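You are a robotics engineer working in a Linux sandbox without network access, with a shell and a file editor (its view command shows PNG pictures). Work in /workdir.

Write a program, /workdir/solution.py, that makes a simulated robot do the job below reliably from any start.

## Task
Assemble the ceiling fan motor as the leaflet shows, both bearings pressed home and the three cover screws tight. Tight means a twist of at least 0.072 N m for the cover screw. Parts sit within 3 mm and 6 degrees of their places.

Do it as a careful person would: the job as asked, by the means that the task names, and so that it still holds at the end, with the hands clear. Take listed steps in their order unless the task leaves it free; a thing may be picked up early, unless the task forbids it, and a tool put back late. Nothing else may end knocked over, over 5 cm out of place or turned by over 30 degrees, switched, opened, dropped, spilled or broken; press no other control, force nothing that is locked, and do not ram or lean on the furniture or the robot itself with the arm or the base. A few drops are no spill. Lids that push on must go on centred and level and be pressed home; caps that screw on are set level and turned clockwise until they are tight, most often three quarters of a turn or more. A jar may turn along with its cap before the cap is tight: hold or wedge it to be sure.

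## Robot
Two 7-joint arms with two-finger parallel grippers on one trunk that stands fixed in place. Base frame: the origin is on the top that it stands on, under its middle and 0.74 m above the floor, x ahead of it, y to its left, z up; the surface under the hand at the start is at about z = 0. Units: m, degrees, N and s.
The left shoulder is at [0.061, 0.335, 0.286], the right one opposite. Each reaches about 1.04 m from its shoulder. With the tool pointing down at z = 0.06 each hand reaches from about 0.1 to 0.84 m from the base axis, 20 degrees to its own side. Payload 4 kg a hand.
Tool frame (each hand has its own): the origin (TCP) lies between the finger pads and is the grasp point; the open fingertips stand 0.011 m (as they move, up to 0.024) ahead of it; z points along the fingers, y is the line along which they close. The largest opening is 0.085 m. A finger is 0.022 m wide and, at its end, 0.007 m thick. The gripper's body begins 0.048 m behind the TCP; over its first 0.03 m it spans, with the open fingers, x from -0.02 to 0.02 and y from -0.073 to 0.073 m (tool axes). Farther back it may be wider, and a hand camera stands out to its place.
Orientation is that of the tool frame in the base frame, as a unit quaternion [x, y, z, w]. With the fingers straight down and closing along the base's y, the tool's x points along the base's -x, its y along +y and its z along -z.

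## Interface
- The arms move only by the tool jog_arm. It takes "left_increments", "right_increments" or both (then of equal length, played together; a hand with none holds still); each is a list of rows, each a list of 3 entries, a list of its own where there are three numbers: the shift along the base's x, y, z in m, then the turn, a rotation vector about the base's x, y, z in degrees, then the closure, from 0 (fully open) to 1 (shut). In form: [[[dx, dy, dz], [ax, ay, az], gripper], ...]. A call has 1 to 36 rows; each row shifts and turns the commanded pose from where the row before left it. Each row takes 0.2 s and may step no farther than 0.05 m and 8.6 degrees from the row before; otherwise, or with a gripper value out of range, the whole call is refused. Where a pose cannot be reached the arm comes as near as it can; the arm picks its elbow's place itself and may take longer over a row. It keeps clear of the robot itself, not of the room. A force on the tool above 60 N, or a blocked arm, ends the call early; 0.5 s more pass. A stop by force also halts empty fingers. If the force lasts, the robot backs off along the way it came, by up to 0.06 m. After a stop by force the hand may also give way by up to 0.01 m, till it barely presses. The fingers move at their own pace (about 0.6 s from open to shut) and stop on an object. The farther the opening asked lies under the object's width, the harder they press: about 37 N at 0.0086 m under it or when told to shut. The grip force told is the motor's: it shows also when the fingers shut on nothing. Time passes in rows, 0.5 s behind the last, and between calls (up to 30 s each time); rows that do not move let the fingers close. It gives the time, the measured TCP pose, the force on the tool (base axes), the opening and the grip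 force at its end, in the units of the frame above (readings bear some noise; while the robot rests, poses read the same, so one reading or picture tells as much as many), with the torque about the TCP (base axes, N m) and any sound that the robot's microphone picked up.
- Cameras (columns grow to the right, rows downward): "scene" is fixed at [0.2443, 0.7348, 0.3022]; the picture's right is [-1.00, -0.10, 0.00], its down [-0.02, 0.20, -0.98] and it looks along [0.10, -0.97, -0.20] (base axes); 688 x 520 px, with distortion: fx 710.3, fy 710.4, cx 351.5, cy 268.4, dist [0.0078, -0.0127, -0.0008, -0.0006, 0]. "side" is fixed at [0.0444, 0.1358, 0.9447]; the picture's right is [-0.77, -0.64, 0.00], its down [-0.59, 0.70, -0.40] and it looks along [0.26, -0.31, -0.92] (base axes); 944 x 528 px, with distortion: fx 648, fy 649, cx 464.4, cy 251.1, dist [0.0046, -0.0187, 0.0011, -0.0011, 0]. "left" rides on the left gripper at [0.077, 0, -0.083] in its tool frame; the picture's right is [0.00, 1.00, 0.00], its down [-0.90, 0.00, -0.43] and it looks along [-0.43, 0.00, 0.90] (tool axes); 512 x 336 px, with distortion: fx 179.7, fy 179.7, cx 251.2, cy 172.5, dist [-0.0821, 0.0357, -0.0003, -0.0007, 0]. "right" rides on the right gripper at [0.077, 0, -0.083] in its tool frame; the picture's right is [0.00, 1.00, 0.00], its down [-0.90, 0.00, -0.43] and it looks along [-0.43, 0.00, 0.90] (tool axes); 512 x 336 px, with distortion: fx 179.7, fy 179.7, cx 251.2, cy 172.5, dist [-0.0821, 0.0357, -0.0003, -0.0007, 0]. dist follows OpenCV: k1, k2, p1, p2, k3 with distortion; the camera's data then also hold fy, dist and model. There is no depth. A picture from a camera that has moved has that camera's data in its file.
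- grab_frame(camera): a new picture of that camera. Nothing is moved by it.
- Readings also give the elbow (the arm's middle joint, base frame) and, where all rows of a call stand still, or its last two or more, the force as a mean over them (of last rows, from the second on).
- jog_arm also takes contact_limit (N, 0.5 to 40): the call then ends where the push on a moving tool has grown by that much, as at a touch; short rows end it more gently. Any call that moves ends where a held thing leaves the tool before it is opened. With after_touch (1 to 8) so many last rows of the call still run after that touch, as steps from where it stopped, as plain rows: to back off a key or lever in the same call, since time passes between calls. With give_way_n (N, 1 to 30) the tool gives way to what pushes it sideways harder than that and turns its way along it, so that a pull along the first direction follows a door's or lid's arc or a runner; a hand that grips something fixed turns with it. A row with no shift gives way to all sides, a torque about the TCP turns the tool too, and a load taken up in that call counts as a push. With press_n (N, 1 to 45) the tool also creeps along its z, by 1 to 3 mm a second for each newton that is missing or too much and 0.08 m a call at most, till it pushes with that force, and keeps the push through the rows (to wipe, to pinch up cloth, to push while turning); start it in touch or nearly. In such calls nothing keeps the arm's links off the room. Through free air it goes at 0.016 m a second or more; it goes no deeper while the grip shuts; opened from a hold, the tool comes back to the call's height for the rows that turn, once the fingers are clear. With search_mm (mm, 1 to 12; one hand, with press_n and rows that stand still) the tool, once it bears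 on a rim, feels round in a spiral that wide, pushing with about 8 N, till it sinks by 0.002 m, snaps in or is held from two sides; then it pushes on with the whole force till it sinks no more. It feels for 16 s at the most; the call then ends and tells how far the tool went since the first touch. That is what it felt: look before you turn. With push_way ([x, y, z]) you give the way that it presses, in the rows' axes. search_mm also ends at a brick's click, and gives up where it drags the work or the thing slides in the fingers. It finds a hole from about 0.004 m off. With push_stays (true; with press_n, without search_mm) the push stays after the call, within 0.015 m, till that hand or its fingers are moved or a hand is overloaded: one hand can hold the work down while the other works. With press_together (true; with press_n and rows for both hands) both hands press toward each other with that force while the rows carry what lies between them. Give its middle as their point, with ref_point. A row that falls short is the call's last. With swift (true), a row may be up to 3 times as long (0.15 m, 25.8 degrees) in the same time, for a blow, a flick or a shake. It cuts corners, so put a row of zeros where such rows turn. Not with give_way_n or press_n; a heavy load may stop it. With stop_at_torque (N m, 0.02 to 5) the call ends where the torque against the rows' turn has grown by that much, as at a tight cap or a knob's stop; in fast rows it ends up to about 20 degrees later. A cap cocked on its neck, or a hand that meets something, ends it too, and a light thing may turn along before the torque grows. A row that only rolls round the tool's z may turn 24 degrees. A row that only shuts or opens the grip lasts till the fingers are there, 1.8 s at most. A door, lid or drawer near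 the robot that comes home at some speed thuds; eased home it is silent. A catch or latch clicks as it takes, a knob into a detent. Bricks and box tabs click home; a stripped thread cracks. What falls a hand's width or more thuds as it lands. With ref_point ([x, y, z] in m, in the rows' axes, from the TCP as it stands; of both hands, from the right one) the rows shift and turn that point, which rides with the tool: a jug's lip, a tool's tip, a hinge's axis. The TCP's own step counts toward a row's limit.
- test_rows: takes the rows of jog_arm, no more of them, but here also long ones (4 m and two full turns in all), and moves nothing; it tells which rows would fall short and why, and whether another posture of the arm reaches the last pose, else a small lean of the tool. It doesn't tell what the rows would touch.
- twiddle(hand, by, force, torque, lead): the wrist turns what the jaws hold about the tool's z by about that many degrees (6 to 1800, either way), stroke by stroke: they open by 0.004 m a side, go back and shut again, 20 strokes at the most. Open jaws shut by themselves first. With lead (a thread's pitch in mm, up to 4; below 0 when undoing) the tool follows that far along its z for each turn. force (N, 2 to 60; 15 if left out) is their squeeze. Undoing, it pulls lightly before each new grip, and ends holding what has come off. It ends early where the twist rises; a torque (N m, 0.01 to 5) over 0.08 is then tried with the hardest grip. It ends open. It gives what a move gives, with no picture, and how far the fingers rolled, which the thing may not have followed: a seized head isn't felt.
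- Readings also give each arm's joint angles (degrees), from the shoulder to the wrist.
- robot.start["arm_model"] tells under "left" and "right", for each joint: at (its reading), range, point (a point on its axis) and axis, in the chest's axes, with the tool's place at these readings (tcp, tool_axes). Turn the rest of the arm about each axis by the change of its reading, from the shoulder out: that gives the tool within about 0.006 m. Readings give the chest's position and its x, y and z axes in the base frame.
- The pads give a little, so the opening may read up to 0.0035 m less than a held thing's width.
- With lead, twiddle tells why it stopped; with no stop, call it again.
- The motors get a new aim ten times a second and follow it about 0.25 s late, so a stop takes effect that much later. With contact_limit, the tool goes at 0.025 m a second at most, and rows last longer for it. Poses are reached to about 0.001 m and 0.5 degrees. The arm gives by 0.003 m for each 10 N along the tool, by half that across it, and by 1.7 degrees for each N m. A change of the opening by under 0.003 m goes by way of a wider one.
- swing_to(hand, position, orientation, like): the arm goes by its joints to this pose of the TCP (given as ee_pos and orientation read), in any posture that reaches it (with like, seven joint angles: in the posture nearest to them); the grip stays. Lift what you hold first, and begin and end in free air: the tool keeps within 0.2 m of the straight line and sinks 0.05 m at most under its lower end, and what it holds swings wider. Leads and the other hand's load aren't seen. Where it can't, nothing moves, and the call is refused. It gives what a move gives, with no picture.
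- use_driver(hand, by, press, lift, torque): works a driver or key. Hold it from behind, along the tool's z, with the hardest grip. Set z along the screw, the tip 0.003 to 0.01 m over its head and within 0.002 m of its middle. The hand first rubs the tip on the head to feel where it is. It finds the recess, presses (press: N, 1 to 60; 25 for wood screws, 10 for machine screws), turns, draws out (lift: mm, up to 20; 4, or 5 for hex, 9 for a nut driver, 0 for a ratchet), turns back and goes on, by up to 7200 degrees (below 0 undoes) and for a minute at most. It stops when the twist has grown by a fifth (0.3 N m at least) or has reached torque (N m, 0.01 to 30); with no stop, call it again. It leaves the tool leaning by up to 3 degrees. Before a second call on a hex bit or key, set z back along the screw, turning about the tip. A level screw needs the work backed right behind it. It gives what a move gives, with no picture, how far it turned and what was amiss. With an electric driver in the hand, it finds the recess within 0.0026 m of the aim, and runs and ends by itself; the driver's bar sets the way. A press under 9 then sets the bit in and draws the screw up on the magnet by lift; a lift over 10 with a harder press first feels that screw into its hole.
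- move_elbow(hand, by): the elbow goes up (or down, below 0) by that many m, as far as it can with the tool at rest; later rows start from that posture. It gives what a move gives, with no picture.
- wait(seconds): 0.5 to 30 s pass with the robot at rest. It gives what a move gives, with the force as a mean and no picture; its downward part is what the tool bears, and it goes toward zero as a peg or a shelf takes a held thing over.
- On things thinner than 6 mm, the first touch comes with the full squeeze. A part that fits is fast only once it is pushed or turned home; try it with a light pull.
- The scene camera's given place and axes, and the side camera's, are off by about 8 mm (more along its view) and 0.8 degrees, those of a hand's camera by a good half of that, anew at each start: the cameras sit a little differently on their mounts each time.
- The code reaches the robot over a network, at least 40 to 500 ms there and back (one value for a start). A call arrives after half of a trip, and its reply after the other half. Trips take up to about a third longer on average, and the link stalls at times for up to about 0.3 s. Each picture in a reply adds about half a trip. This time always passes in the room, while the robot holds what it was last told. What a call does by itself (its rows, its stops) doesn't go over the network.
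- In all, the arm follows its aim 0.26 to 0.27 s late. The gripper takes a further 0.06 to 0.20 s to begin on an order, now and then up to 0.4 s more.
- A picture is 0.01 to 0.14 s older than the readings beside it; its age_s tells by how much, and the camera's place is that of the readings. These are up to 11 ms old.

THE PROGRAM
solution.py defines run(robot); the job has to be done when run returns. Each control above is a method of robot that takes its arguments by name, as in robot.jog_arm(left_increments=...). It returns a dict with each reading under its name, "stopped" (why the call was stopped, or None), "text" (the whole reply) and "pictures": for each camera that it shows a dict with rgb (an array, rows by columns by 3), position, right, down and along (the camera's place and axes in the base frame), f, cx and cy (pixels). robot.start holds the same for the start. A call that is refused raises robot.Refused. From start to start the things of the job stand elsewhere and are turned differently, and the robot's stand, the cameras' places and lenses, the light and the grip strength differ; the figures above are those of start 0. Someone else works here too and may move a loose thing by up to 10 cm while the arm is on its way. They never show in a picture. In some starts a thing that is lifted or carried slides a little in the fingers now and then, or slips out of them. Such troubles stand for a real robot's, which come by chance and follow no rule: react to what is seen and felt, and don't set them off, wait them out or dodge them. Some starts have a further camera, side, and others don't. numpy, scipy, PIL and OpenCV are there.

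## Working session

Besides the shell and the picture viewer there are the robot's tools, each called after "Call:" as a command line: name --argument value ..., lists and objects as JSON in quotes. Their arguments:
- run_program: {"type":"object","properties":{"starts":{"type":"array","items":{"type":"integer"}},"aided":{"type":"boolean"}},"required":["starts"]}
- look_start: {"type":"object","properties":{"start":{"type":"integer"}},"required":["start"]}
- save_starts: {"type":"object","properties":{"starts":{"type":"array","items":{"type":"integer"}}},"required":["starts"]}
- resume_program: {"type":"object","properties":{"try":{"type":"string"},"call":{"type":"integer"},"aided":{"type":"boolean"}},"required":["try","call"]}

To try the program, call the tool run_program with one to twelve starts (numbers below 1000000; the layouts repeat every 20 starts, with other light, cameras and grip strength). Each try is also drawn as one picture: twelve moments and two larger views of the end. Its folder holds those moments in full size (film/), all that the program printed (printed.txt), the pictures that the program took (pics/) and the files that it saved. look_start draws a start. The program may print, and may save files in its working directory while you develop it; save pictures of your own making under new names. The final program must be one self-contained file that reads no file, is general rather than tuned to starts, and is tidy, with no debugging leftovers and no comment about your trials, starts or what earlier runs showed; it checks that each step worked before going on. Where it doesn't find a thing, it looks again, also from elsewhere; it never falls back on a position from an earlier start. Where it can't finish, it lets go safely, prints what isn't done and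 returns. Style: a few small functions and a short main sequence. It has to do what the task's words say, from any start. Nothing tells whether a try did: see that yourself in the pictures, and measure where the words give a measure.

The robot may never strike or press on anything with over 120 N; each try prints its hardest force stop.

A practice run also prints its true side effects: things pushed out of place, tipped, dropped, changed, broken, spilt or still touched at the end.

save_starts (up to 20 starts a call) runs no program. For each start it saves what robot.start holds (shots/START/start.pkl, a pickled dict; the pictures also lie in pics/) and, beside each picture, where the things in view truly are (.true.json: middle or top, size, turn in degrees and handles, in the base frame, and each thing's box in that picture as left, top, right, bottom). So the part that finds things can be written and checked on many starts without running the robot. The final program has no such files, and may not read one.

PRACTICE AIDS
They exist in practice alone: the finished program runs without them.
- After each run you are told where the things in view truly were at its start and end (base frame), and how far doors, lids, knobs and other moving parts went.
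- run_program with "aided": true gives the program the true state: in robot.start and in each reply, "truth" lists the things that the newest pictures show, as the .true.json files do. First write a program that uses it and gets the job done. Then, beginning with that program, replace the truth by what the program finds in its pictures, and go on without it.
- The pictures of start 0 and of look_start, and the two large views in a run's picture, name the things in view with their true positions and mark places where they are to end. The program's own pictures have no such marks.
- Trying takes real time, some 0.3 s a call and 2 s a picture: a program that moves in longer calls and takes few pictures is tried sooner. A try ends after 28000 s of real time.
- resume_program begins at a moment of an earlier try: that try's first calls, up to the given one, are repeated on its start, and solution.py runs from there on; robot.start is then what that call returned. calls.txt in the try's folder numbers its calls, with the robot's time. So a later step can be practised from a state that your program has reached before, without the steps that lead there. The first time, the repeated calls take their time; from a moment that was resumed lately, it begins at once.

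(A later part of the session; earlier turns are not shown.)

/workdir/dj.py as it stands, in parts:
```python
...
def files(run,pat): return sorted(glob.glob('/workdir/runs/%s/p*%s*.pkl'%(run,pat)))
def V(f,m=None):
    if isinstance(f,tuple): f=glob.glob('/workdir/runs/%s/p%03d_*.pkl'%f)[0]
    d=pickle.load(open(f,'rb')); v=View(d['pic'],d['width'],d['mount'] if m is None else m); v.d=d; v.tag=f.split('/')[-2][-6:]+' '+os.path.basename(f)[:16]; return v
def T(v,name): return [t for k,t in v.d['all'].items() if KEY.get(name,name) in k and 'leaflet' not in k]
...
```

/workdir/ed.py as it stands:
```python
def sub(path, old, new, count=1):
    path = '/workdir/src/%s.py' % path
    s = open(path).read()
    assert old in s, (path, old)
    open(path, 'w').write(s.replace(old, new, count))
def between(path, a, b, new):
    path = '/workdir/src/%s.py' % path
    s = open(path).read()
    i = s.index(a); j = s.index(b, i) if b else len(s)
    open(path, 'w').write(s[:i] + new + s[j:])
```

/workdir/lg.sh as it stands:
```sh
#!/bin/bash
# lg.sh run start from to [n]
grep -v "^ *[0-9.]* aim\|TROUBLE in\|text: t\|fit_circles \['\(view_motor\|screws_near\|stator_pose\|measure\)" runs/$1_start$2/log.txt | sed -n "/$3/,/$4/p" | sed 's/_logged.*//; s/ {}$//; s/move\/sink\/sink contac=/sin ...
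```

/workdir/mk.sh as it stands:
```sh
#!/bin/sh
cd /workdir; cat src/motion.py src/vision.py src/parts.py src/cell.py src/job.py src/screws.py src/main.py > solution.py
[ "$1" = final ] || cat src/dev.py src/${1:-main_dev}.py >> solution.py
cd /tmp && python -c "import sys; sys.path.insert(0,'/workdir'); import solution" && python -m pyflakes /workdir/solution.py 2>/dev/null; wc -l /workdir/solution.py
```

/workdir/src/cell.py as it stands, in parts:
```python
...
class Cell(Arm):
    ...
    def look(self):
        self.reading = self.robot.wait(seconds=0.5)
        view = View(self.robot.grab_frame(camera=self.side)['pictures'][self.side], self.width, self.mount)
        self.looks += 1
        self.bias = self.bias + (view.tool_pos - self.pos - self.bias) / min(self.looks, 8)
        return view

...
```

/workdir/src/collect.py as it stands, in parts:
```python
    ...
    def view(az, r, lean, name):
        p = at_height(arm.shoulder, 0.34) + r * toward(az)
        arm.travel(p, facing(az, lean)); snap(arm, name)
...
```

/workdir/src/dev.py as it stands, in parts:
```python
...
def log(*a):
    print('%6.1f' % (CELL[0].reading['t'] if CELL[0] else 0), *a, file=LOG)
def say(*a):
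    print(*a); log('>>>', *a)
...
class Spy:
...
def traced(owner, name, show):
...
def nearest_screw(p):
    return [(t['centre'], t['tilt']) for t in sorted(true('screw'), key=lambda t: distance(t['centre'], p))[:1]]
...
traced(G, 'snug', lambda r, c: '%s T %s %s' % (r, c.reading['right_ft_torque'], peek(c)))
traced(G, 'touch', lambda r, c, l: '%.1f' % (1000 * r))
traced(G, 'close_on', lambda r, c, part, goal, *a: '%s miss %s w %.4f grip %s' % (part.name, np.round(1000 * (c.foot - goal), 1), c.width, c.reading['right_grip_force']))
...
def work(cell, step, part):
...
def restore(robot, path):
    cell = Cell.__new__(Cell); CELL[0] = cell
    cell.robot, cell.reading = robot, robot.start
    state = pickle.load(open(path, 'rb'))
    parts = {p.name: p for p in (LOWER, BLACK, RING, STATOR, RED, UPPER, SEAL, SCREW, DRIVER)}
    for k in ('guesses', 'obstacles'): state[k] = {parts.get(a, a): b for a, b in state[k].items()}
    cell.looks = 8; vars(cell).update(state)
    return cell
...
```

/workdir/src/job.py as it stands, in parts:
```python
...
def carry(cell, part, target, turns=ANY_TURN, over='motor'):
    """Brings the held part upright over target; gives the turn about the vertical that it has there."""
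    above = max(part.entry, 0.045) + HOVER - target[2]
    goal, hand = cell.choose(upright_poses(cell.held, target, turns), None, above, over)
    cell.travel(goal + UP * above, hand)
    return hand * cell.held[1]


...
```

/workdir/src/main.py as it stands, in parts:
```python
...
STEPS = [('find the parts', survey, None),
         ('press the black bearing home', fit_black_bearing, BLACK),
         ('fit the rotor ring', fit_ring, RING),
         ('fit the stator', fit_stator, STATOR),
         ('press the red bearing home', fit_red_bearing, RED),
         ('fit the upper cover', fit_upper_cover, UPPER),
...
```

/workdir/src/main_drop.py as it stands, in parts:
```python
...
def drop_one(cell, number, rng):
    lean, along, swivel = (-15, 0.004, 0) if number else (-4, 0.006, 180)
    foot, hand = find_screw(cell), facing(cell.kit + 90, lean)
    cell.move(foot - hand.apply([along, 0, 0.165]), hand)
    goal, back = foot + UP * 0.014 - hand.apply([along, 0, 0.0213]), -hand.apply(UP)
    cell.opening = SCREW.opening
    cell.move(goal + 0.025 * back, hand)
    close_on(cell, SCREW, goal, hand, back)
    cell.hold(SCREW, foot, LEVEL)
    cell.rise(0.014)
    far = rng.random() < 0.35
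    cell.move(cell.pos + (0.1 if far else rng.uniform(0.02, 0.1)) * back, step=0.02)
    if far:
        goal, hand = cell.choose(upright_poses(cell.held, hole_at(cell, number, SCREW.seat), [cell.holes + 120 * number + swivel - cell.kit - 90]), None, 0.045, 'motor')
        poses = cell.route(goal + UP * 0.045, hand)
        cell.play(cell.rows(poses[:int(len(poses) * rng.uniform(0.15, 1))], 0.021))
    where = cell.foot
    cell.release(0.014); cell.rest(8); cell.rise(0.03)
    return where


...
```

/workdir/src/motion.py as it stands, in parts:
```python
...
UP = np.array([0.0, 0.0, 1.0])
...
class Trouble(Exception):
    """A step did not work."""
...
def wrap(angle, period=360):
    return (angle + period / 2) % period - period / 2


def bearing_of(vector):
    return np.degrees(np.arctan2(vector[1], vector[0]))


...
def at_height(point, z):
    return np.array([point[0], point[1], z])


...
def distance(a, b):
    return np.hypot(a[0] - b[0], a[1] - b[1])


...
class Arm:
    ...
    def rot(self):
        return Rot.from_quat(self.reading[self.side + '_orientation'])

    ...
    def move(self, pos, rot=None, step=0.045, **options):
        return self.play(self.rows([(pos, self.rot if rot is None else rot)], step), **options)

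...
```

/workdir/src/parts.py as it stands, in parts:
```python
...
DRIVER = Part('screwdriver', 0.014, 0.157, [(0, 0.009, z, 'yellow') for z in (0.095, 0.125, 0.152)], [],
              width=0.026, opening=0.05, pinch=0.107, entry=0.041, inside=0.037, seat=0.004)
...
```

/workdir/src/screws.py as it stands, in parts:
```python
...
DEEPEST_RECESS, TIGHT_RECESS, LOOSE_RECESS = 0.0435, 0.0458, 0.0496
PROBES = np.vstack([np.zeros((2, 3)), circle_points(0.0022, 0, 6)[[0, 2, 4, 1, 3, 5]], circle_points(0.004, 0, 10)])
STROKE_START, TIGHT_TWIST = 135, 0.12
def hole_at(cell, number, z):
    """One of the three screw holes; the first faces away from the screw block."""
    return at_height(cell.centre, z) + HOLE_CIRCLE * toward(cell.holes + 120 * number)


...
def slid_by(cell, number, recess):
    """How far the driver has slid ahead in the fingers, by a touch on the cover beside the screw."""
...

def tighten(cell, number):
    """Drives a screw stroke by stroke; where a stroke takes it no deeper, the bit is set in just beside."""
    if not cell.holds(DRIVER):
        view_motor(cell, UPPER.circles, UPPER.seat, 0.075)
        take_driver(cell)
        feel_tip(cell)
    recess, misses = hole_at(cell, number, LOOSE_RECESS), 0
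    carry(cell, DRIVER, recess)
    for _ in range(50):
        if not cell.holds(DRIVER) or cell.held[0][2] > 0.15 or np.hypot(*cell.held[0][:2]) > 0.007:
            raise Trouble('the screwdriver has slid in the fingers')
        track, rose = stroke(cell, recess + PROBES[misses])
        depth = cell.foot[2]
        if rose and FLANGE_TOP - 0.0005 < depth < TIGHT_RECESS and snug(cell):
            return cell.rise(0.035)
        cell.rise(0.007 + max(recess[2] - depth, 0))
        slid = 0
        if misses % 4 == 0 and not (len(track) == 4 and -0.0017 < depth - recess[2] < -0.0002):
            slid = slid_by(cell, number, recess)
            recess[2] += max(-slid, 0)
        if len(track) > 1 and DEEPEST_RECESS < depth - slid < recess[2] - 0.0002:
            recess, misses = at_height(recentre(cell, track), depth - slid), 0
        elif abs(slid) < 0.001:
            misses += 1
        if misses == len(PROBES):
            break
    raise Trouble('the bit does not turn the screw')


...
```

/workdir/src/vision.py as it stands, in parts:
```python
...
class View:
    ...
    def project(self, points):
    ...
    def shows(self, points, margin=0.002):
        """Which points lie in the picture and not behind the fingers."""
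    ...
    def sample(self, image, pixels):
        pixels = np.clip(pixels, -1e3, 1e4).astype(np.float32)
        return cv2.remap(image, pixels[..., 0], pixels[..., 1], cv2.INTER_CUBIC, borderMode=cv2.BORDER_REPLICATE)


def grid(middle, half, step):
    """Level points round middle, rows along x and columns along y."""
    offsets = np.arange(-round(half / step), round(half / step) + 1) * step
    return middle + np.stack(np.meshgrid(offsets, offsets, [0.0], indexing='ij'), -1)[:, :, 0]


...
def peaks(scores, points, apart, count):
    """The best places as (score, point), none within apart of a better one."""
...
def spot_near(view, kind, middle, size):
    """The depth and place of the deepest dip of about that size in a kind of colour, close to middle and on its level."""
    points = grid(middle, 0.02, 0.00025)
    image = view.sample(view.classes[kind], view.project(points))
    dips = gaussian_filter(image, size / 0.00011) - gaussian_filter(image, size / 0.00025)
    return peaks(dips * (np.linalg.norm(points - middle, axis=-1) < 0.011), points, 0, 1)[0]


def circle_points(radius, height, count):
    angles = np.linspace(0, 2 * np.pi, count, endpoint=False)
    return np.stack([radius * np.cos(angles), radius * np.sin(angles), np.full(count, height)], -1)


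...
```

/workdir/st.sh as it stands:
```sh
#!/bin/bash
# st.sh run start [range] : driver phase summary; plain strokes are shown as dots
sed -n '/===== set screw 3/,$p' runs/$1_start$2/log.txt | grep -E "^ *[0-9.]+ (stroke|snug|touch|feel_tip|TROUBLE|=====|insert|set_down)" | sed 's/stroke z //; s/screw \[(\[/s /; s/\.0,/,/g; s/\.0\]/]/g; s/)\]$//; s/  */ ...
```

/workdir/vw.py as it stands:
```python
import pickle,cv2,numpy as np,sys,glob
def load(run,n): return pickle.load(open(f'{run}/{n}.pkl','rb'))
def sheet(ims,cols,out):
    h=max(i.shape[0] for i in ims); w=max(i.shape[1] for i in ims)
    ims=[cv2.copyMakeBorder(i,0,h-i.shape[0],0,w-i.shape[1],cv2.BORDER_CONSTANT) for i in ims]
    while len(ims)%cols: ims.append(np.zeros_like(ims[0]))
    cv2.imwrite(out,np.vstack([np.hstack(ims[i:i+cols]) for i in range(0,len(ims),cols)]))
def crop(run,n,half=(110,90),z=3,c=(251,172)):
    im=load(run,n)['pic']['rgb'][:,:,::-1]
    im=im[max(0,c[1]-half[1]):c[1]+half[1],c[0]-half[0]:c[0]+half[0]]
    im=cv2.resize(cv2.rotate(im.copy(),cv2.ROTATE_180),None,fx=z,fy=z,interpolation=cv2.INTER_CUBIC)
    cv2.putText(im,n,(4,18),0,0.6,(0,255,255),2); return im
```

View /workdir/v/a.png

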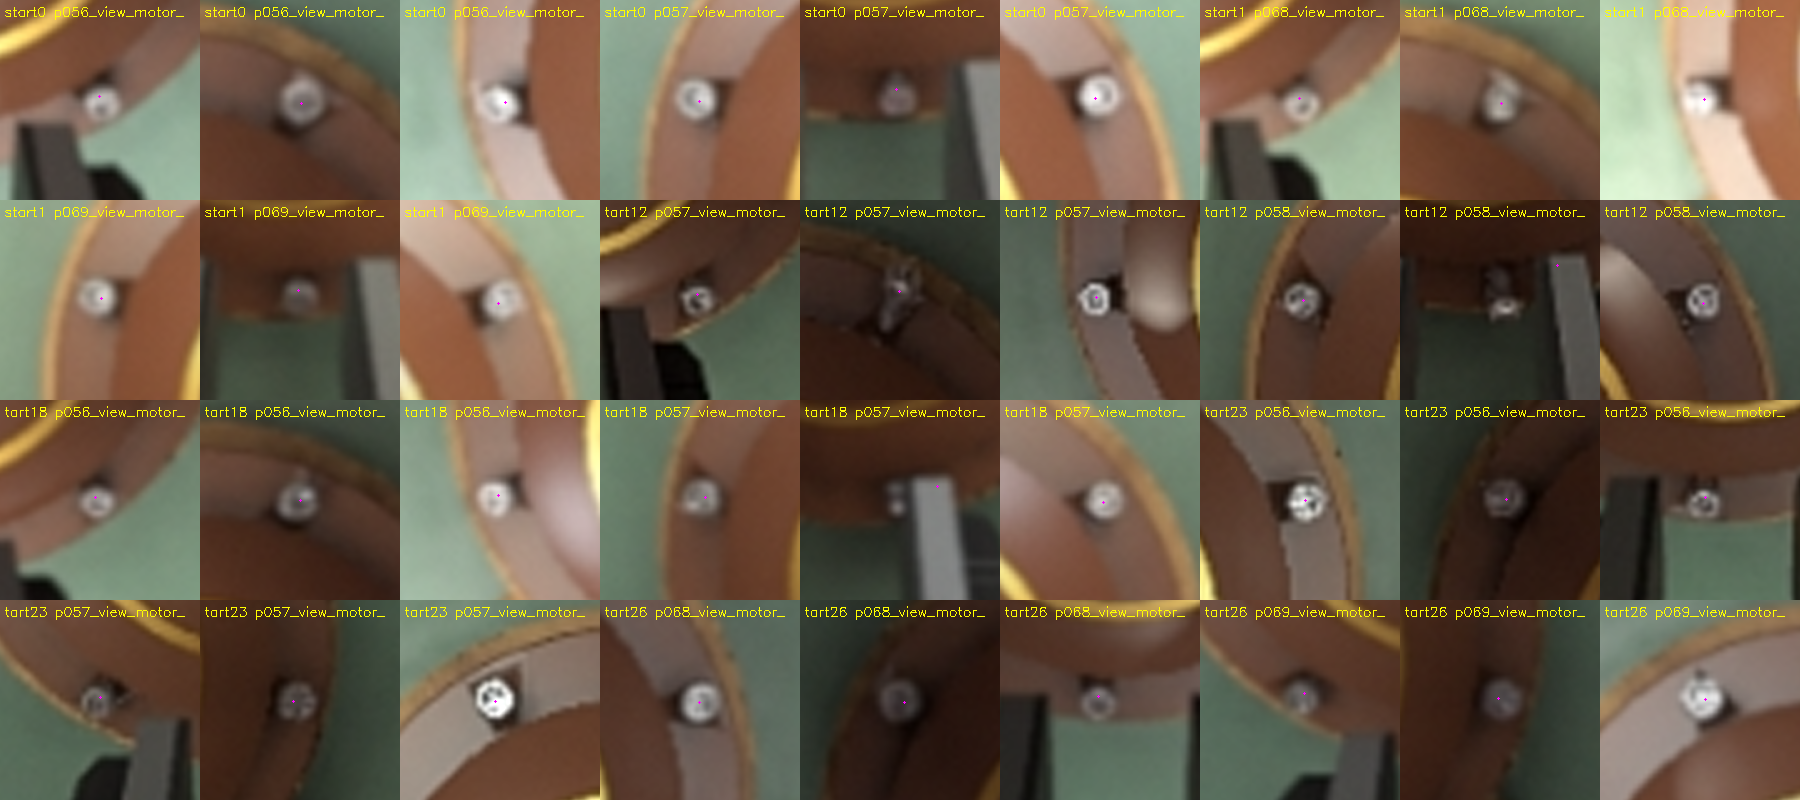

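```bash
cd /workdir && cat > t28.py <<'EOF'
from dj import *
def dog(view, img, middle, size):
    points = grid(middle, 0.02, 0.00025)
    image = view.sample(img, view.project(points))
    return gaussian_filter(image, size / 0.00025) - gaussian_filter(image, size / 0.00011), points
rng=np.random.default_rng(0)
E={}
for d in sorted(glob.glob('/workdir/runs/02[23]_*')):
    r=os.path.basename(d)
    for f in files(r,'view_motor_tighten')[:2]:
        v=V(f); c=v.d['centre']
        blue=np.log(cv2.GaussianBlur(v.image,(0,0),0.6)[...,2]+5).astype(np.float32)
        red=np.log(cv2.GaussianBlur(v.image,(0,0),0.6)[...,0]+5).astype(np.float32)
        for t in T(v,'screw'):
            p=np.array(t['centre'])
            if abs(distance(p,c)-0.0745)>0.006 or t['tilt']>5 or p[2]<0.042: continue
            head=at_height(p,p[2]+0.007)
            if not v.shows(head[None],0.012)[0]: continue
            g=at_height(head,0.050)+at_height(rng.normal(size=3)*0.004,0)
            for name,img in dict(warm=-v.classes['warmth'],blue=blue,mix=blue-2*v.classes['warmth'],br=blue-0.5*red,br7=blue-0.7*red, grey=v.classes['grey']).items():
              for size in (0.002,0.003):
                s,P=dog(v,img,g,size)
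                sc,h=peaks(s*(np.linalg.norm(P-g,axis=-1)<0.013),P,0,1)[0]
                E.setdefault((name,size),[]).append([1000*distance(h,head),sc])
for k,e in E.items():
    e=np.array(e); print(k,len(e),np.round(np.percentile(e[:,0],[50,80,95,100]),1),np.round(np.percentile(e[:,1],[0,5,50]),3))
EOF
python t28.py; ./st.sh 023 26 1,45; grep -n "=====" runs/023_start26/log.txt | tail -6;  grep -n "=====" runs/023_start31/log.txt | tail -6
```

```text
('warm', 0.002) 89 [1.1 1.5 2.1 4. ] [0.089 0.097 0.14 ]
('warm', 0.003) 89 [1.1 1.6 2.1 2.5] [0.059 0.078 0.135]
('blue', 0.002) 89 [1.  1.5 1.9 2.1] [0.242 0.308 0.41 ]
('blue', 0.003) 89 [ 1.   1.4  1.9 15. ] [0.185 0.217 0.317]
('mix', 0.002) 89 [1.  1.5 1.9 2.7] [0.432 0.51  0.685]
('mix', 0.003) 89 [ 0.9  1.4  1.6 15. ] [0.317 0.363 0.574]
('br', 0.002) 89 [1.  1.5 1.9 2.5] [0.181 0.218 0.301]
('br', 0.003) 89 [ 0.9  1.4  1.6 15. ] [0.136 0.157 0.246]
('br7', 0.002) 89 [1.  1.5 1.9 2.9] [0.157 0.181 0.256]
('br7', 0.003) 89 [ 0.9  1.3  1.7 15.8] [0.114 0.131 0.222]
('grey', 0.002) 89 [ 1.9 11.  16.6 23. ] [0.204 0.209 0.391]
('grey', 0.003) 89 [ 1.2  5.1 14.7 16.5] [0.204 0.224 0.414]
 849.6 ===== set screw 3 True None call 533 real 1227
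 898.5 touch -1.3
 901.5 feel_tip held [ 0.5 -0.1 130. ] w 0.0261 true mid [array([-0.4, 0. , 52.7]
 929.9 [51.7 49.9 48.8 48.4] off [0.2 0.1] tip [ 0.5 -0.1 130. ] mid [ 0.3 0.3 52.4] s -0, 0, 42], 38, 0
48. 47.5] 46.5] 46. 45.4] 44.8] 44.3] 
1132.7 [45.2 44.1 44.1] off [0.1 0.1] rose 1 tip [ -1.3 0. 130. ] mid [-0.9 0.1 53.1] s -0, -1, 38], -154, 0
1137.2 snug True T [0.06, 0.07, 0.17] mid [-0.9 -0.3 52.9] s -1, -1, 38], -162, 0
1140.5 ===== tighten screw 1 True None call 670 real 1894
1161.4 [52. 49.7 48.7 48.3] off [-0.5 -1. ] tip [ -1.3 0. 130. ] mid [-0.4 -0.1 52.3] s 0, 0, 42], -49, 0
47.7] 47.3] 46.8] 46.3] 45.5] 44.9] 44.2] 
1369.0 [46.3 45.5] off [-0.2 0.2] rose 1 tip [ -2.1 -0. 130. ] mid [-1. -0.2 54.5] s 0, -0, 38], 146, 0
1373.5 snug True T [-0.08, 0.05, 0.17] mid [-1.2 -0.1 54.5] s -0, -1, 38], 140, 0
1376.7 ===== tighten screw 2 True None call 778 real 2383
1388.5 [57.5] off [-2.2 -1.7] tip [ -2.1 -0. 130. ] mid [-0.4 -1. 61.5] s -2, -1, 43], -68, 0
1396.4 touch 8.7
1413.1 [51.8 49.4 43. ] off [-0.2 0.3] tip [ -2.1 -0. 138.7] mid [ 0.5 -0.6 61.7] s -6, -3, 43], -115, 0
1421.2 touch -0.1
1445.8 [51.9 51. 46.9 43.2] off [ 0.7 -0.9] tip [ -2.1 -0. 138.6] mid [ 1.3 -0.9 61.8] s -8, -2, 43], 173, 0
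1463.8 [43.1] off [-0.3 -0.7] tip [ -2.1 -0. 138.6] mid [ 1. -0.3 60.7] s -10, -2, 43], 175, 0
1475.9 [43.2] off [ 0.7 -0.2] tip [ -2.1 -0. 138.6] mid [ 0.5 0.4 60.8] s -7, -5, 43], 175, 0
1490.3 [51.6 43.2] off [-0.3 0.9] tip [ -2.1 -0. 138.6] mid [ 0.5 0.2 61.8] s -6, -2, 43], 152, 0
1497.6 touch 8.4
1507.8 [43.4] off [0.1 0.1] tip [ -2.1 -0. 147. ] mid [ 0.7 -0.2 61.4] s -7, -1, 43], 152, 0
1516.1 touch 0.2
1524.8 [43.] off [0.3 0.6] tip [ -2.1 -0. 147.2] mid [ 0.3 -0.8 61.2] s -9, -5, 43], 152, 0
1537.2 [43.2] off [ 0.4 -0.4] tip [ -2.1 -0. 147.2] mid [ 0.4 -0.1 61.4] s -6, -3, 43], 152, 0
1549.1 [44.4 34.6] off [-0.4 1.1] tip [ -2.1 -0. 147.2] mid [-0.2 0.2 61.8] s -8, -3, 43], 152, 0
1563.4 [42.5] off [0.7 0.7] tip [ -2.1 -0. 147.2] mid [ 0.4 -0.4 60.7] s -12, -4, 43], 152, 0
1572.4 touch -6.2
1586.7 [49.5 40.7] off [0.1 1.5] tip [ -2.1 -0. 141. ] mid [ 0.5 0.4 61.7] s -12, -5, 43], 152, 0
1595.4 touch 5.9
1612.1 [48.6 35.1] off [-0.6 0.2] tip [ -2.1 -0. 146.9] mid [ 0.7 0.1 62. ] s -11, -4, 43], 152, 0
1621.7 touch 0.2
1638.4 [49.1 34.7] off [ 0.5 -1.1] tip [ -2.1 -0. 147.1] mid [-0.1 0.1 61.8] s -12, -4, 43], 152, 0
1652.0 [49.4 35. ] off [0.3 0.6] tip [ -2.1 -0. 147.1] mid [ 0.7 0.4 62.1] s -9, -8, 42], 152, 0
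1667.4 [49.7 36.9] off [-0.6 0.3] tip [ -2.1 -0. 147.1] mid [ 0.4 0.4 64. ] s -6, -7, 42], 152, 0
1685.0 [49. 37.1] off [0.3 1.2] tip [ -2.1 -0. 147.1] mid [ 0.2 -0.2 64.2] s -4, -7, 42], 152, 0
1693.8 touch 3.5
1695.7 TROUBLE in tighten screw 3 : the screwdriver has slid in the fingers
1707.7 touch -8.1
1710.8 feel_tip held [ 1. -0.6 142.5] w 0.0253 true mid [array([ 0.1, -0. , 64.7]
1725.8 insert screwdriver
1780.6 touch -1.1
1783.7 feel_tip held [ 0. 0.4 129.8] w 0.0252 true mid [array([-0.9, 0.3, 52.6]
1796.9 [43.3] off [ 0.2 -0.2] tip [ 0. 0.4 129.8] mid [-1.5 -0.3 53.1] s -8, -3, 43], 152, 0
244: 742.9 ===== set screw 1 True None call 462 real 1020
259: 795.7 ===== set screw 2 True None call 497 real 1095
274: 849.6 ===== set screw 3 True None call 533 real 1227
356:1140.5 ===== tighten screw 1 True None call 670 real 1894
422:1376.7 ===== tighten screw 2 True None call 778 real 2383
1212:4229.8 ===== tighten screw 3 False None call 2480 real 6798
200: 637.9 ===== set screw 1 True None call 397 real 816
215: 689.6 ===== set screw 2 True None call 431 real 891
230: 742.3 ===== set screw 3 True None call 467 real 981
312:1032.0 ===== tighten screw 1 True None call 606 real 1675
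387:1279.8 ===== tighten screw 2 True None call 719 real 2200
639:2039.0 ===== tighten screw 3 False None call 1167 real 3236
```

```bash
cd /workdir && ./st.sh 023 31 1,40; grep -c . runs/023_start26/calls.txt; sed -n 774,782p runs/023_start26/calls.txt | cut -c1-150; sed -n 715,722p runs/023_start31/calls.txt | cut -c1-150; cat src/main_x.py
```

```text
 742.3 ===== set screw 3 True None call 467 real 981
 793.9 touch -1.2
 796.9 feel_tip held [ 0. 0.4 129.3] w 0.0261 true mid [array([-1.2, -0. , 51.6]
 825.5 [49.2 49. 48.6 48.4] off [0.2 0.5] tip [ 0. 0.4 129.3] mid [-2. -0.1 51.8] s -0, 1, 42], -83, 0
47.8] 47.2] 46.6] 46. 45.3] 44.8] 44.2] 
1023.1 [44.3 44.1] off [-0.2 0.3] rose 1 tip [ 0.3 -0.2 129.3] mid [-0.9 0.8 52.5] s 0, 1, 38], 163, 0
1028.8 snug True T [-0.11, -0.01, 0.17] mid [-0.5 0.4 52.4] s 0, 0, 38], 154, 0
1032.0 ===== tighten screw 1 True None call 606 real 1675
1049.0 [53.1] off [-0.9 0.3] tip [ 0.3 -0.2 129.3] mid [-1.6 1. 52.5] s 4, -1, 43], 139, 22
1057.2 touch 0.1
1073.1 [53. 49.8 48.6 48.4] off [ 0.1 -0.4] tip [ 0.3 -0.2 129.5] mid [-1.8 0. 51.9] s 0, 1, 42], -13, 0
48. 47.4] 46.9] 46.4] 45.7] 45.3] 44.3] 
1270.9 [44.6 44.4 44.3] off [-0.2 0.4] rose 1 tip [ -0.7 0.1 129.5] mid [-0.8 0.4 52.8] s -0, 0, 38], 123, 0
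1276.6 snug True T [-0.01, 0.05, 0.22] mid [-0.9 -0.7 52.7] s -1, 0, 38], 113, 0
1279.8 ===== tighten screw 2 True None call 719 real 2200
1297.4 [52. 51.5] off [0.1 0.3] tip [ -0.7 0.1 129.5] mid [-0.3 0.3 52. ] s 1, -3, 43], -177, 0
1305.1 touch -0.1
1320.8 [51.9 51.5] off [0.7 0.5] tip [ -0.7 0.1 129.4] mid [-0.6 0.1 51.9] s -0, -3, 43], 167, 0
1336.3 [52. 51.2] off [-0.2 -0.8] tip [ -0.7 0.1 129.4] mid [-0.8 -0.2 52.6] s -1, -1, 42], 114, 0
1355.1 [51.8 45.4 43.2] off [0.2 0.9] tip [ -0.7 0.1 129.4] mid [-0.2 -0.3 52.6] s 1, -6, 42], 93, 0
1376.6 [51.9 49.1 45.4 45. ] off [1.6 0.9] tip [ -0.7 0.1 129.4] mid [ 0. -0.9 52.4] s -2, 0, 42], -128, 0
1384.7 touch -0.2
1402.0 [43.2] off [-0.6 0.6] tip [ -1.4 1.3 129.1] mid [ 0.6 0.5 52.4] s -0, -2, 42], -128, 0
1409.7 touch -0.1
1421.4 [43.5] off [-0.6 0.6] tip [ -1.4 1.3 129.1] mid [ 0.5 0.5 52.6] s -0, -2, 42], -128, 0
1431.9 [50.7] off [-1. -0.7] tip [ -1.4 1.3 129.1] mid [ 0. 1. 51.8] s -2, -1, 42], -128, 0
1443.5 [43.2] off [-0.3 0.8] tip [ -1.4 1.3 129.1] mid [ 0.9 0.4 52.3] s 1, -4, 42], -128, 0
1453.5 [45.5 43.2] off [-0.1 1.1] tip [ -1.4 1.3 129.1] mid [ 1.2 0.2 52.3] s 1, -0, 42], -128, 0
1461.0 touch 0.0
1477.0 [45.5 43.2] off [-0.4 0.3] tip [ -1.4 1.3 129.1] mid [ 1.4 0.2 52.3] s -1, -4, 42], -128, 0
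1486.8 [43.3] off [-0.5 1.4] tip [ -1.4 1.3 129.1] mid [ 1.1 0.9 52.4] s 2, -3, 42], -128, 0
1497.3 [48.5 43.2] off [-0.9 -0.4] tip [ -1.4 1.3 129.1] mid [ 2.1 0.5 52.3] s -1, 1, 42], -146, 0
1509.5 [50.4] off [-0.6 -0.5] tip [ -1.4 1.3 129.1] mid [ 0.8 0.9 51.5] s -4, -1, 42], -146, 0
1517.5 touch -0.1
1532.3 [45.3 39.2] off [ 0.3 -0. ] tip [ -1.4 1.3 129. ] mid [ 3. 0.3 52.2] s -3, -4, 42], -147, 0
1545.7 [43.3] off [-0.4 0.8] tip [ -1.4 1.3 129. ] mid [ 1.9 0.8 52.3] s -1, -6, 42], -147, 0
1555.0 [43.] off [-0.8 0.4] tip [ -1.4 1.3 129. ] mid [ 1. 0.4 52. ] s 2, -6, 42], -147, 0
1566.5 [42.9] off [-0.3 0.8] tip [ -1.4 1.3 129. ] mid [ 1.2 0.3 51.9] s 4, -4, 42], -147, 0
1574.2 touch -0.3
1588.3 [47.9 43.4] off [-0.2 0. ] tip [ -1.4 1.3 128.7] mid [ 2.7 0.4 52.1] s 5, -1, 42], -147, 0
2481
774 1370.8 s jog_arm
775 1372.2 s jog_arm
776 1373.5 s jog_arm
777 1373.8 s grab_frame
778 1376.7 s jog_arm
779 1377.1 s test_rows
780 1381.0 s jog_arm
781 1385.5 s jog_arm
782 1387.1 s jog_arm
715 1274.0 s jog_arm
716 1275.3 s jog_arm
717 1276.6 s jog_arm
718 1276.9 s grab_frame
719 1279.8 s jog_arm
720 1280.2 s test_rows
721 1283.7 s jog_arm
722 1288.2 s jog_arm


def run(robot):
    cell = Cell(Spy(robot))
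    park(cell.idle_arm, 70); unfold(cell)
    note(robot.start); cell.overview(20, 0.4, 0)
    spot = at_height(true('upper')[0]['centre'], 0)
    cell.travel(spot + UP * 0.15, facing(cell.azimuth(spot)))
    for lean in (60, 50):
        out = ''
        for roll in range(-180, 180, 15):
            hand = facing(cell.azimuth(spot) + roll, lean)
            goal = spot + UP * 0.0044 - hand.apply([-0.0084, 0, 0.0213])
            if np.linalg.norm(cell.within_reach(goal, hand) - goal) > 1e-4: out += '.'; continue
            ok = cell.can_follow(cell.route(cell.within_reach(goal + UP * 0.04, hand), hand) + [(goal, hand)])
            out += ('O' if roll else '0') if ok else 'x'
        print(lean, out, 'azimuth %d dist %.2f' % (cell.azimuth(spot), distance(spot, cell.shoulder)))
```

```bash
cd /workdir && ./st.sh 023 31 41,100; tail -5 runs/023_start31/printed.txt; cat runs/023_start31/printed.txt | head -20
```

```text
1596.3 [49.6] off [0.9 1. ] tip [ -1.4 1.3 128.7] mid [ 1.9 0.6 52.3] s 3, 0, 42], -147, 0
1605.5 [50.3] off [0.5 0.9] tip [ -1.4 1.3 128.7] mid [ 2.3 0.9 52. ] s 1, 2, 42], -147, 0
1619.4 [48.6 43.2] off [0.9 1. ] tip [ -1.4 1.3 128.7] mid [ 1.9 -0.3 51.9] s -2, 2, 42], -147, 0
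1628.5 touch -13.8
1649.7 [59.8 57.1 53.2 51. ] off [1.6 1.4] rose 1 tip [ -1.4 1.3 114.9] mid [ 3.8 -1. 51.9] s -8, -5, 42], -148, 0
1657.4 touch 13.0
1677.0 [50.6 39.3] off [-0.3 0.3] tip [ -1.4 1.3 127.8] mid [ 4.6 -0.5 52.2] s -2, 1, 42], -148, 0
1687.7 touch -14.2
1700.4 [58.4] off [1. 2.3] tip [ -1.4 1.3 113.7] mid [ 3. 1.3 51. ] s -3, -1, 42], -148, 0
1707.4 touch 14.2
1722.3 [48.1 36.7] off [0.1 1.4] tip [ -1.4 1.3 127.9] mid [ 3.6 0.6 50.6] s -1, -0, 42], -148, 0
1732.7 touch -14.4
1745.0 [57.6] off [1.2 1.1] tip [ -1.4 1.3 113.5] mid [ 2.8 0.9 51. ] s -4, -1, 42], -148, 0
1752.2 touch 14.4
1767.3 [45.1 37.3] off [0.1 0.6] tip [ -1.4 1.3 127.8] mid [ 3.9 0.3 51.2] s -2, -0, 42], -148, 0
1777.4 touch -14.3
1789.5 [57.] off [-0.5 1.3] tip [ -1.4 1.3 113.6] mid [ 2.6 1.1 51.6] s -2, -2, 42], -148, 0
1796.5 touch 13.6
1811.8 [45.2 38.2] off [0.8 0.3] tip [ -1.4 1.3 127.2] mid [ 4.1 0.5 51.4] s -3, -0, 42], -148, 0
1823.0 touch TROUBLE the screwdriver touches nothing
1823.0 TROUBLE in tighten screw 3 : the screwdriver touches nothing
1837.2 touch TROUBLE the screwdriver touches nothing
1837.2 feel_tip TROUBLE the screwdriver touches nothing
1848.8 touch TROUBLE the screwdriver touches nothing
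1848.8 feel_tip TROUBLE the screwdriver touches nothing
1860.7 touch TROUBLE the screwdriver touches nothing
1860.7 feel_tip TROUBLE the screwdriver touches nothing
1871.3 set_down screwdriver
1894.6 TROUBLE in tighten screw 3 : the holes in the block do not show
1918.4 TROUBLE in tighten screw 3 : the holes in the block do not show
1941.0 TROUBLE in tighten screw 3 : the holes in the block do not show
1964.6 TROUBLE in tighten screw 3 : the holes in the block do not show
1988.0 TROUBLE in tighten screw 3 : the holes in the block do not show
2011.5 TROUBLE in tighten screw 3 : the holes in the block do not show
2033.8 TROUBLE in tighten screw 3 : the holes in the block do not show
2039.0 ===== tighten screw 3 False None call 1167 real 3236
[tighten screw 3] Trouble: the holes in the block do not show
[tighten screw 3] Trouble: the holes in the block do not show
[tighten screw 3] Trouble: the holes in the block do not show
Not done: tighten screw 3; put the screwdriver back; fit the dust seal
t 2040.1 real 3237
[tighten screw 3] Trouble: the screwdriver touches nothing
[tighten screw 3] Trouble: the holes in the block do not show
[tighten screw 3] Trouble: the holes in the block do not show
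[tighten screw 3] Trouble: the holes in the block do not show
[tighten screw 3] Trouble: the holes in the block do not show
[tighten screw 3] Trouble: the holes in the block do not show
[tighten screw 3] Trouble: the holes in the block do not show
[tighten screw 3] Trouble: the holes in the block do not show
Not done: tighten screw 3; put the screwdriver back; fit the dust seal
t 2040.1 real 3237
```

```bash
cd /workdir && ./lg.sh 023 12 "===== set screw 1" "===== set screw 2" 40 210; echo; ./lg.sh 023 31 "===== set screw 1" "===== set screw 2" 40 210; grep -h "check_screw seen" runs/02[23]_*/log.txt | awk '{print $4, $(NF)}' | sort | uniq -c | head -30
```

```text
 564.9 ===== set screw 1 True None call 399 real 760
 570.2 #402 p051_find_screw_set_screw
 570.2 fit_circles ['find_screw'] shift [-0.4  0.6  0. ] tilt 0.0 q 0.74
 570.2 find_screw [ 0.5056 -0.0646  0.033 ] err [0.6 0.4 0. ] tilt 0.0/0
 584.8 close_on screw miss [ 0.3 -0.4 -0.1] w 0.0089 grip 40.9
 588.3 pinch_screw held [ 8.1 -0.  34.6] w 0.0089
 595.2 #421 p052_set_screw
 603.0 #428 sink 3.5 [0.3981, -0.1441, 0.0729] F [0.1, 0.0, 0.2] T [0.0, -0.03, -0.01] w 0.0089 row 8: touch
 605.4    sunk: foot [ 0.3978 -0.143   0.0373] F [0.1, 0.0, 0.2] T [0.0, -0.03, -0.01]
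 607.8 insert screw
 610.3 #433 p053_check_screw_set_screw
 610.3 check_screw seen 0.78 err [-1.4  3.1 -2. ] tilt 0.0/44 [([0.399, -0.146, 0.045], 44)]
 610.3 ===== set screw 2 True None call 433 real 824

 637.9 ===== set screw 1 True None call 397 real 816
 643.9 #400 p050_find_screw_set_screw
 643.9 fit_circles ['find_screw'] shift [-0.1  0.1  0. ] tilt 0.0 q 1.00
 643.9 find_screw [ 0.5046 -0.0657  0.033 ] err [-0.4 -0.7  0. ] tilt 0.0/0
 663.4 close_on screw miss [-0.1 -0.2  0.3] w 0.0091 grip 26.6
 667.0 pinch_screw held [ 7.9  0.  35. ] w 0.0091
 674.5 #421 p051_set_screw
 681.5 #426 sink 3.5 [0.3981, -0.1447, 0.073] F [-0.3, 0.1, 1.0] T [0.03, 0.05, 0.02] w 0.0091 row 8: touch
 684.0    sunk: foot [ 0.3973 -0.1441  0.0371] F [-0.3, 0.1, 1.0] T [0.03, 0.05, 0.02]
 686.7 insert screw
 689.6 #431 p052_check_screw_set_screw
 689.6 check_screw seen 0.83 err [-0.6 -0.9  0. ] tilt 0.0/24 [([0.398, -0.144, 0.043], 24)]
 689.6 ===== set screw 2 True None call 431 real 891
      1 0.78 44)]
      1 0.80 0)]
      1 0.83 24)]
      1 0.85 0)]
      1 0.91 0)]
      5 0.92 0)]
      3 0.94 0)]
      5 0.95 0)]
     11 0.96 0)]
      5 0.97 0)]
     12 0.98 0)]
      9 0.99 0)]
     11 1.00 0)]
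```

```bash
cd /workdir && for d in runs/023_* runs/022_start{30,34}; do echo $d; sed -n '/===== fit the upper/,/===== set screw 3/p' $d/log.txt | grep -E "sunk|check_screw seen|sink contac" | sed 's/move\/sink\/sink contac=//; s/the force on the tool.*//; s/ *sunk: foot//; s/check_screw seen/CHECK/; s/T \[[^]]*\]//; s/\[(.*//; s/^ *[0-9.]* //; s/ {}$//; s/w 0.*row/row/; s/^#[0-9]* //' | cut -c1-70 | tr '\n' '|' | sed 's/\(CHECK[^|]*\)|/\1\n/g'; done
```

```text
runs/023_start0
3.5 [0.2796, -0.0795, 0.0705] F [0.5, 0.6, 0.1]  row 9: touch|[ 0.2836 -0.0792  0.0349] F [0.5, 0.6, 0.1] |CHECK 0.98 err [-1.4  1.6  0. ] tilt 0.0/0 
3.5 [0.3964, -0.1456, 0.0724] F [-0.5, 0.5, -0.2]  row 8: touch|[ 0.3953 -0.1438  0.0367] F [-0.5, 0.5, -0.2] |CHECK 1.00 err [-0.9  0.6  0. ] tilt 0.0/0 
3.5 [0.397, -0.0125, 0.0779] F [-0.1, -0.1, 1.0]  row 5: touch|[ 0.3961 -0.0137  0.0421] F [-0.1, -0.1, 1.0] |3.5 [0.3978, -0.0135, 0.0726] F [-0.1, -0.3, -0.1]  row 8: touch|[ 0.3969 -0.0147  0.0368] F [-0.1, -0.3, -0.1] |CHECK 0.96 err [-1.4  1.7  0. ] tilt 0.0/0 
runs/023_start1
3.5 [0.2796, -0.0773, 0.0721] F [-0.6, -0.9, 1.6]  row 8: touch|[ 0.2845 -0.0781  0.0362] F [-0.6, -0.9, 1.6] |CHECK 0.97 err [-1.2  1.4  0. ] tilt 0.0/0 
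3.5 [0.3977, -0.1441, 0.0729] F [0.2, -1.0, 0.6]  row 8: touch|[ 0.3967 -0.1427  0.0374] F [0.2, -1.0, 0.6] |CHECK 0.99 err [-0.4  1.   0. ] tilt 0.0/0 
3.5 [0.397, -0.0114, 0.0724] F [0.3, -0.9, 0.3]  row 8: touch|[ 0.3964 -0.0134  0.0367] F [0.3, -0.9, 0.3] |CHECK 0.97 err [ 0.5 -1.  -1. ] tilt 0.0/0 
runs/023_start12
3.5 [0.2814, -0.0782, 0.0712] F [-0.6, -0.6, 1.1]  row 9: touch|[ 0.2862 -0.0784  0.0349] F [-0.6, -0.6, 1.1] |CHECK 0.92 err [-0.  -0.2  0. ] tilt 0.0/0 
3.5 [0.3981, -0.1441, 0.0729] F [0.1, 0.0, 0.2]  row 8: touch|[ 0.3978 -0.143   0.0373] F [0.1, 0.0, 0.2] |CHECK 0.78 err [-1.4  3.1 -2. ] tilt 0.0/44 
3.5 [0.3972, -0.0121, 0.078] F [-0.2, 0.1, 0.7]  row 6: touch|[ 0.3969 -0.0141  0.0419] F [-0.2, 0.1, 0.7] |3.5 [0.399, -0.0126, 0.0728] F [-0.4, 0.0, -0.7]  row 7: touch|[ 0.3987 -0.0146  0.0367] F [-0.4, 0.0, -0.7] |CHECK 0.96 err [-0.1  1.1  0. ] tilt 0.0/0 
runs/023_start18
3.5 [0.2807, -0.1307, 0.0707] F [0.4, 0.2, 1.2]  row 8: touch|[ 0.2844 -0.1303  0.0347] F [0.4, 0.2, 1.2] |CHECK 0.97 err [0.  1.1 0. ] tilt 0.0/0 
3.5 [0.3983, -0.196, 0.0725] F [0.9, -1.2, 0.5]  row 9: touch|[ 0.3971 -0.1939  0.0359] F [0.9, -1.2, 0.5] |CHECK 0.99 err [-0.1 -1.2  0. ] tilt 0.0/0 
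3.5 [0.3968, -0.0638, 0.0727] F [0.3, 0.2, -0.6]  row 9: touch|[ 0.3959 -0.0647  0.0365] F [0.3, 0.2, -0.6] |CHECK 0.95 err [ 1.6 -0.2  0. ] tilt 0.0/0 
runs/023_start2
runs/023_start23
3.5 [0.4688, -0.3521, 0.0703] F [0.8, 0.6, -0.7]  row 9: touch|[ 0.471  -0.3492  0.0347] F [0.8, 0.6, -0.7] |CHECK 0.96 err [-1.1 -0.4  0. ] tilt 0.0/0 
3.5 [0.5972, -0.3155, 0.0733] F [0.7, -0.7, 0.2]  row 8: touch|[ 0.5953 -0.3153  0.0378] F [0.7, -0.7, 0.2] |CHECK 1.00 err [-0.5 -0.8  0. ] tilt 0.0/0 
3.5 [0.5038, -0.2237, 0.0731] F [0.0, 0.3, 0.0]  row 8: touch|[ 0.5038 -0.2246  0.0372] F [0.0, 0.3, 0.0] |CHECK 0.96 err [-0.9  0.3  0. ] tilt 0.0/0 
runs/023_start26
3.5 [0.4669, -0.3529, 0.0709] F [0.2, 1.0, 0.9]  row 8: touch|[ 0.4708 -0.3487  0.035 ] F [0.2, 1.0, 0.9] |CHECK 0.95 err [0.7 0.7 0. ] tilt 0.0/0 
3.5 [0.597, -0.3165, 0.073] F [0.3, -0.4, 0.1]  row 8: touch|[ 0.5959 -0.316   0.0385] F [0.3, -0.4, 0.1] |CHECK 0.99 err [0.7 0.7 0. ] tilt 0.0/0 
3.5 [0.5055, -0.2239, 0.0732] F [0.1, 0.7, 0.5]  row 9: touch|[ 0.5058 -0.2242  0.0371] F [0.1, 0.7, 0.5] |CHECK 0.96 err [0.5 1.  0. ] tilt 0.0/0 
runs/023_start29
3.5 [0.4689, -0.3512, 0.0706] F [0.4, -1.3, 0.3]  row 9: touch|[ 0.4712 -0.349   0.0351] F [0.4, -1.3, 0.3] |CHECK 0.98 err [0.3 0.2 0. ] tilt 0.0/0 
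3.5 [0.5984, -0.3161, 0.0726] F [0.0, 0.3, 0.5]  row 8: touch|[ 0.5958 -0.3162  0.0369] F [0.0, 0.3, 0.5] |CHECK 1.00 err [0.  0.2 0. ] tilt 0.0/0 
3.5 [0.505, -0.2224, 0.0724] F [-0.7, 0.4, -0.4]  row 8: touch|[ 0.505  -0.2245  0.0365] F [-0.7, 0.4, -0.4] |CHECK 0.99 err [-0.9  0.7  0. ] tilt 0.0/0 
runs/023_start31
3.5 [0.2819, -0.0789, 0.0703] F [0.4, -0.2, -0.6]  row 9: touch|[ 0.2857 -0.0796  0.0351] F [0.4, -0.2, -0.6] |CHECK 0.92 err [-0.3 -1.3  0. ] tilt 0.0/0 
3.5 [0.3981, -0.1447, 0.073] F [-0.3, 0.1, 1.0]  row 8: touch|[ 0.3973 -0.1441  0.0371] F [-0.3, 0.1, 1.0] |CHECK 0.83 err [-0.6 -0.9  0. ] tilt 0.0/24 
3.5 [0.3991, -0.0138, 0.0727] F [0.8, -1.1, 0.6]  row 8: touch|[ 0.3982 -0.0161  0.037 ] F [0.8, -1.1, 0.6] |CHECK 0.92 err [-0.5  0.1  0. ] tilt 0.0/0 
runs/023_start35
3.5 [0.2811, -0.0786, 0.0715] F [0.3, -0.4, 0.9]  row 9: touch|[ 0.285  -0.0789  0.0347] F [0.3, -0.4, 0.9] |CHECK 0.98 err [-0.8 -0.4  0. ] tilt 0.0/0 
3.5 [0.3977, -0.1462, 0.0786] F [-0.3, 0.0, 0.3]  row 5: touch|[ 0.3961 -0.1451  0.0418] F [-0.3, 0.0, 0.3] |3.5 [0.4005, -0.1455, 0.0787] F [-0.4, -0.3, 1.2]  row 4: touch|[ 0.3989 -0.1444  0.0419] F [-0.4, -0.3, 1.2] |3.5 [0.3969, -0.145, 0.0787] F [0.2, -0.6, 0.9]  row 4: touch|[ 0.3953 -0.1439  0.0419] F [0.2, -0.6, 0.9] |3.5 [0.3994, -0.1465, 0.0785] F [0.3, -0.4, -0.1]  row 4: touch|[ 0.3978 -0.1454  0.0417] F [0.3, -0.4, -0.1] |3.5 [0.3972, -0.1441, 0.0786] F [0.8, -0.7, -0.2]  row 5: touch|[ 0.3956 -0.143   0.0418] F [0.8, -0.7, -0.2] |3.5 [0.3981, -0.1465, 0.0787] F [0.4, -0.5, 0.7]  row 4: touch|[ 0.3965 -0.1454  0.0419] F [0.4, -0.5, 0.7] |3.5 [0.399, -0.145, 0.0787] F [0.9, 0.5, 1.1]  row 5: touch|[ 0.3974 -0.1439  0.0419] F [0.9, 0.5, 1.1] |3.5 [0.3959, -0.1468, 0.0728] F [0.1, -0.2, -0.1]  row 9: touch|[ 0.3942 -0.1457  0.036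 ] F [0.1, -0.2, -0.1] |CHECK 1.00 err [1.4 0.1 0. ] tilt 0.0/0 
3.5 [0.3985, -0.0141, 0.0724] F [0.3, -0.2, 0.6]  row 9: touch|[ 0.3973 -0.0156  0.0366] F [0.3, -0.2, 0.6] |CHECK 0.99 err [0.5 0.1 0. ] tilt 0.0/0 
runs/023_start36
3.5 [0.2807, -0.0782, 0.0709] F [0.5, -0.5, 0.0]  row 8: touch|[ 0.2843 -0.0779  0.0349] F [0.5, -0.5, 0.0] |CHECK 0.98 err [-0.6  0.1  0. ] tilt 0.0/0 
3.5 [0.3974, -0.1447, 0.0769] F [0.5, 0.2, 0.1]  row 5: touch|[ 0.3962 -0.1426  0.0417] F [0.5, 0.2, 0.1] |3.5 [0.399, -0.1442, 0.0771] F [-1.6, -0.3, 0.9]  row 4: touch|[ 0.3977 -0.1421  0.042 ] F [-1.6, -0.3, 0.9] |3.5 [0.3965, -0.1446, 0.0728] F [0.2, -0.7, 0.5]  row 8: touch|[ 0.3952 -0.1425  0.0377] F [0.2, -0.7, 0.5] |CHECK 1.00 err [1.  1.4 0. ] tilt 0.0/0 
3.5 [0.3981, -0.0118, 0.072] F [0.5, 0.4, -0.2]  row 9: touch|[ 0.3965 -0.0134  0.0361] F [0.5, 0.4, -0.2] |CHECK 0.98 err [-0.7  1.4  0. ] tilt 0.0/0 
runs/023_start8
3.5 [0.2788, -0.3811, 0.0777] F [-0.3, 0.7, 0.3]  row 4: touch|[ 0.2835 -0.3814  0.0419] F [-0.3, 0.7, 0.3] |3.5 [0.2805, -0.3825, 0.071] F [-0.3, 0.0, 0.8]  row 8: touch|[ 0.2852 -0.3828  0.0352] F [-0.3, 0.0, 0.8] |CHECK 0.95 err [-1.   0.2  0. ] tilt 0.0/0 
3.5 [0.3981, -0.4462, 0.073] F [0.0, 0.3, 1.1]  row 8: touch|[ 0.397  -0.446   0.0381] F [0.0, 0.3, 1.1] |CHECK 0.98 err [-0.8 -1.5  0. ] tilt 0.0/0 
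3.5 [0.3955, -0.3154, 0.0732] F [0.1, -0.1, 0.8]  row 9: touch|[ 0.3944 -0.3174  0.0371] F [0.1, -0.1, 0.8] |CHECK 0.80 err [ 0.2 -0.4  0. ] tilt 0.0/0 
runs/022_start30
3.5 [0.281, -0.0798, 0.0782] F [1.0, 1.1, -0.1]  row 5: touch|[ 0.2851 -0.0804  0.0422] F [1.0, 1.1, -0.1] |3.5 [0.2836, -0.0789, 0.0715] F [-0.4, 0.4, -0.2]  row 9: touch|[ 0.2877 -0.0795  0.0355] F [-0.4, 0.4, -0.2] |CHECK 0.91 err [-0.9 -0.6  0. ] tilt 0.0/0 
3.5 [0.3993, -0.1459, 0.0723] F [0.5, -0.4, -0.2]  row 9: touch|[ 0.398  -0.1446  0.0369] F [0.5, -0.4, -0.2] |CHECK 0.98 err [-0.6 -1.9  0. ] tilt 0.0/0 
3.5 [0.3995, -0.0137, 0.0729] F [-0.7, -0.5, 0.8]  row 8: touch|[ 0.398  -0.0156  0.0369] F [-0.7, -0.5, 0.8] |CHECK 0.95 err [ 0.3 -0.8  0. ] tilt 0.0/0 
runs/022_start34
3.5 [0.4679, -0.3534, 0.0715] F [0.7, 0.6, -0.5]  row 9: touch|[ 0.4713 -0.3505  0.0348] F [0.7, 0.6, -0.5] |CHECK 0.96 err [-0.8 -0.6  0. ] tilt 0.0/0 
3.5 [0.5969, -0.3155, 0.0729] F [0.0, -0.1, -0.5]  row 8: touch|[ 0.5954 -0.3157  0.0373] F [0.0, -0.1, -0.5] |CHECK 1.00 err [-0.3 -0.9  0. ] tilt 0.0/0 
3.5 [0.5046, -0.2241, 0.0736] F [-0.7, -0.6, 0.6]  row 9: touch|[ 0.5051 -0.2261  0.0375] F [-0.7, -0.6, 0.6] |CHECK 0.97 err [-0.7  0.2  0. ] tilt 0.0/0 
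```

```bash
cd /workdir && python - <<'EOF'
from ed import *
sub('screws', "PROBES = np.vstack([np.zeros((2, 3)), circle_points(0.0022, 0, 6)[[0, 2, 4, 1, 3, 5]], circle_points(0.004, 0, 10)])",
    "PROBES = np.vstack([np.zeros((2, 3)), circle_points(0.0018, 0, 6)[[0, 2, 4, 1, 3, 5]]])")
sub('screws', "(-15, 0.004, 0) if number", "(-15, 0.001, 0) if number")
sub('screws', "hand.apply([along, 0, 0.0213]), -hand.apply(UP)", "hand.apply([along, 0, 0.0216]), -hand.apply(UP)")
sub('screws', "def tighten(cell, number):", '''def find_recess(cell, number):
    """Looks past the held driver at a screw's head, for the motor gives a little in its nest under the bit."""
    guess = hole_at(cell, number, LOOSE_RECESS)
    carry(cell, DRIVER, guess)
    cell.move(cell.pos - cell.rot.apply([0.025, 0, 0]))
    paleness, head = spot_near(cell.look(), 'warmth', guess, 0.0025)
    if paleness < 0.04:
        raise Trouble('the head of the screw does not show')
    cell.holes += wrap(bearing_of(head - cell.centre) - cell.holes, 120)
    return head


def tighten(cell, number):''')
sub('screws', """    recess, misses = hole_at(cell, number, LOOSE_RECESS), 0
    carry(cell, DRIVER, recess)
""", """    recess, misses = find_recess(cell, number), 0
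""")
sub('screws', """        if misses % 4 == 0 and not (len(track) == 4 and -0.0017 < depth - recess[2] < -0.0002):
            slid = slid_by(cell, number, recess)
            recess[2] += max(-slid, 0)
        if len(track) > 1 and DEEPEST_RECESS < depth - slid < recess[2] - 0.0002:
""", """        if depth < DEEPEST_RECESS or misses % 4 == 0 and not (len(track) == 4 and -0.0017 < depth - recess[2] < -0.0002):
            slid = slid_by(cell, number, recess)
            recess[2] += max(-slid, 0)
        if depth - slid < DEEPEST_RECESS:
            raise Trouble('the bit has slipped off the screw')
        if len(track) > 1 and depth - slid < recess[2] - 0.0002:
""")
sub('dev', "traced(G, 'touch',", "traced(G, 'find_recess', lambda r, c, n: '%s holes %.1f %s' % (r, c.holes, [(np.round(1000 * (r - p)[:2], 1), t) for p, t in nearest_screw(r)]))\ntraced(G, 'touch',")
EOF
cat > src/main_x.py <<'EOF'


def run(robot):
    import glob
    near = min(glob.glob('/workdir/runs/023_start*/state10.pk'), key=lambda f: 0 if f.split('/')[-2].endswith('start' + WHICH) else 1)
    cell = restore(Spy(robot), near)
    try:
        for name, step, part in STEPS[11:]:
            say(name, work(cell, step, part))
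    except Exception: say(traceback.format_exc()[-600:])
WHICH = '26'
EOF
./mk.sh main_x; sed -i 's/(stroke|snug/(find_recess|stroke|snug/' st.sh
```

```text
1361 /workdir/solution.py
```

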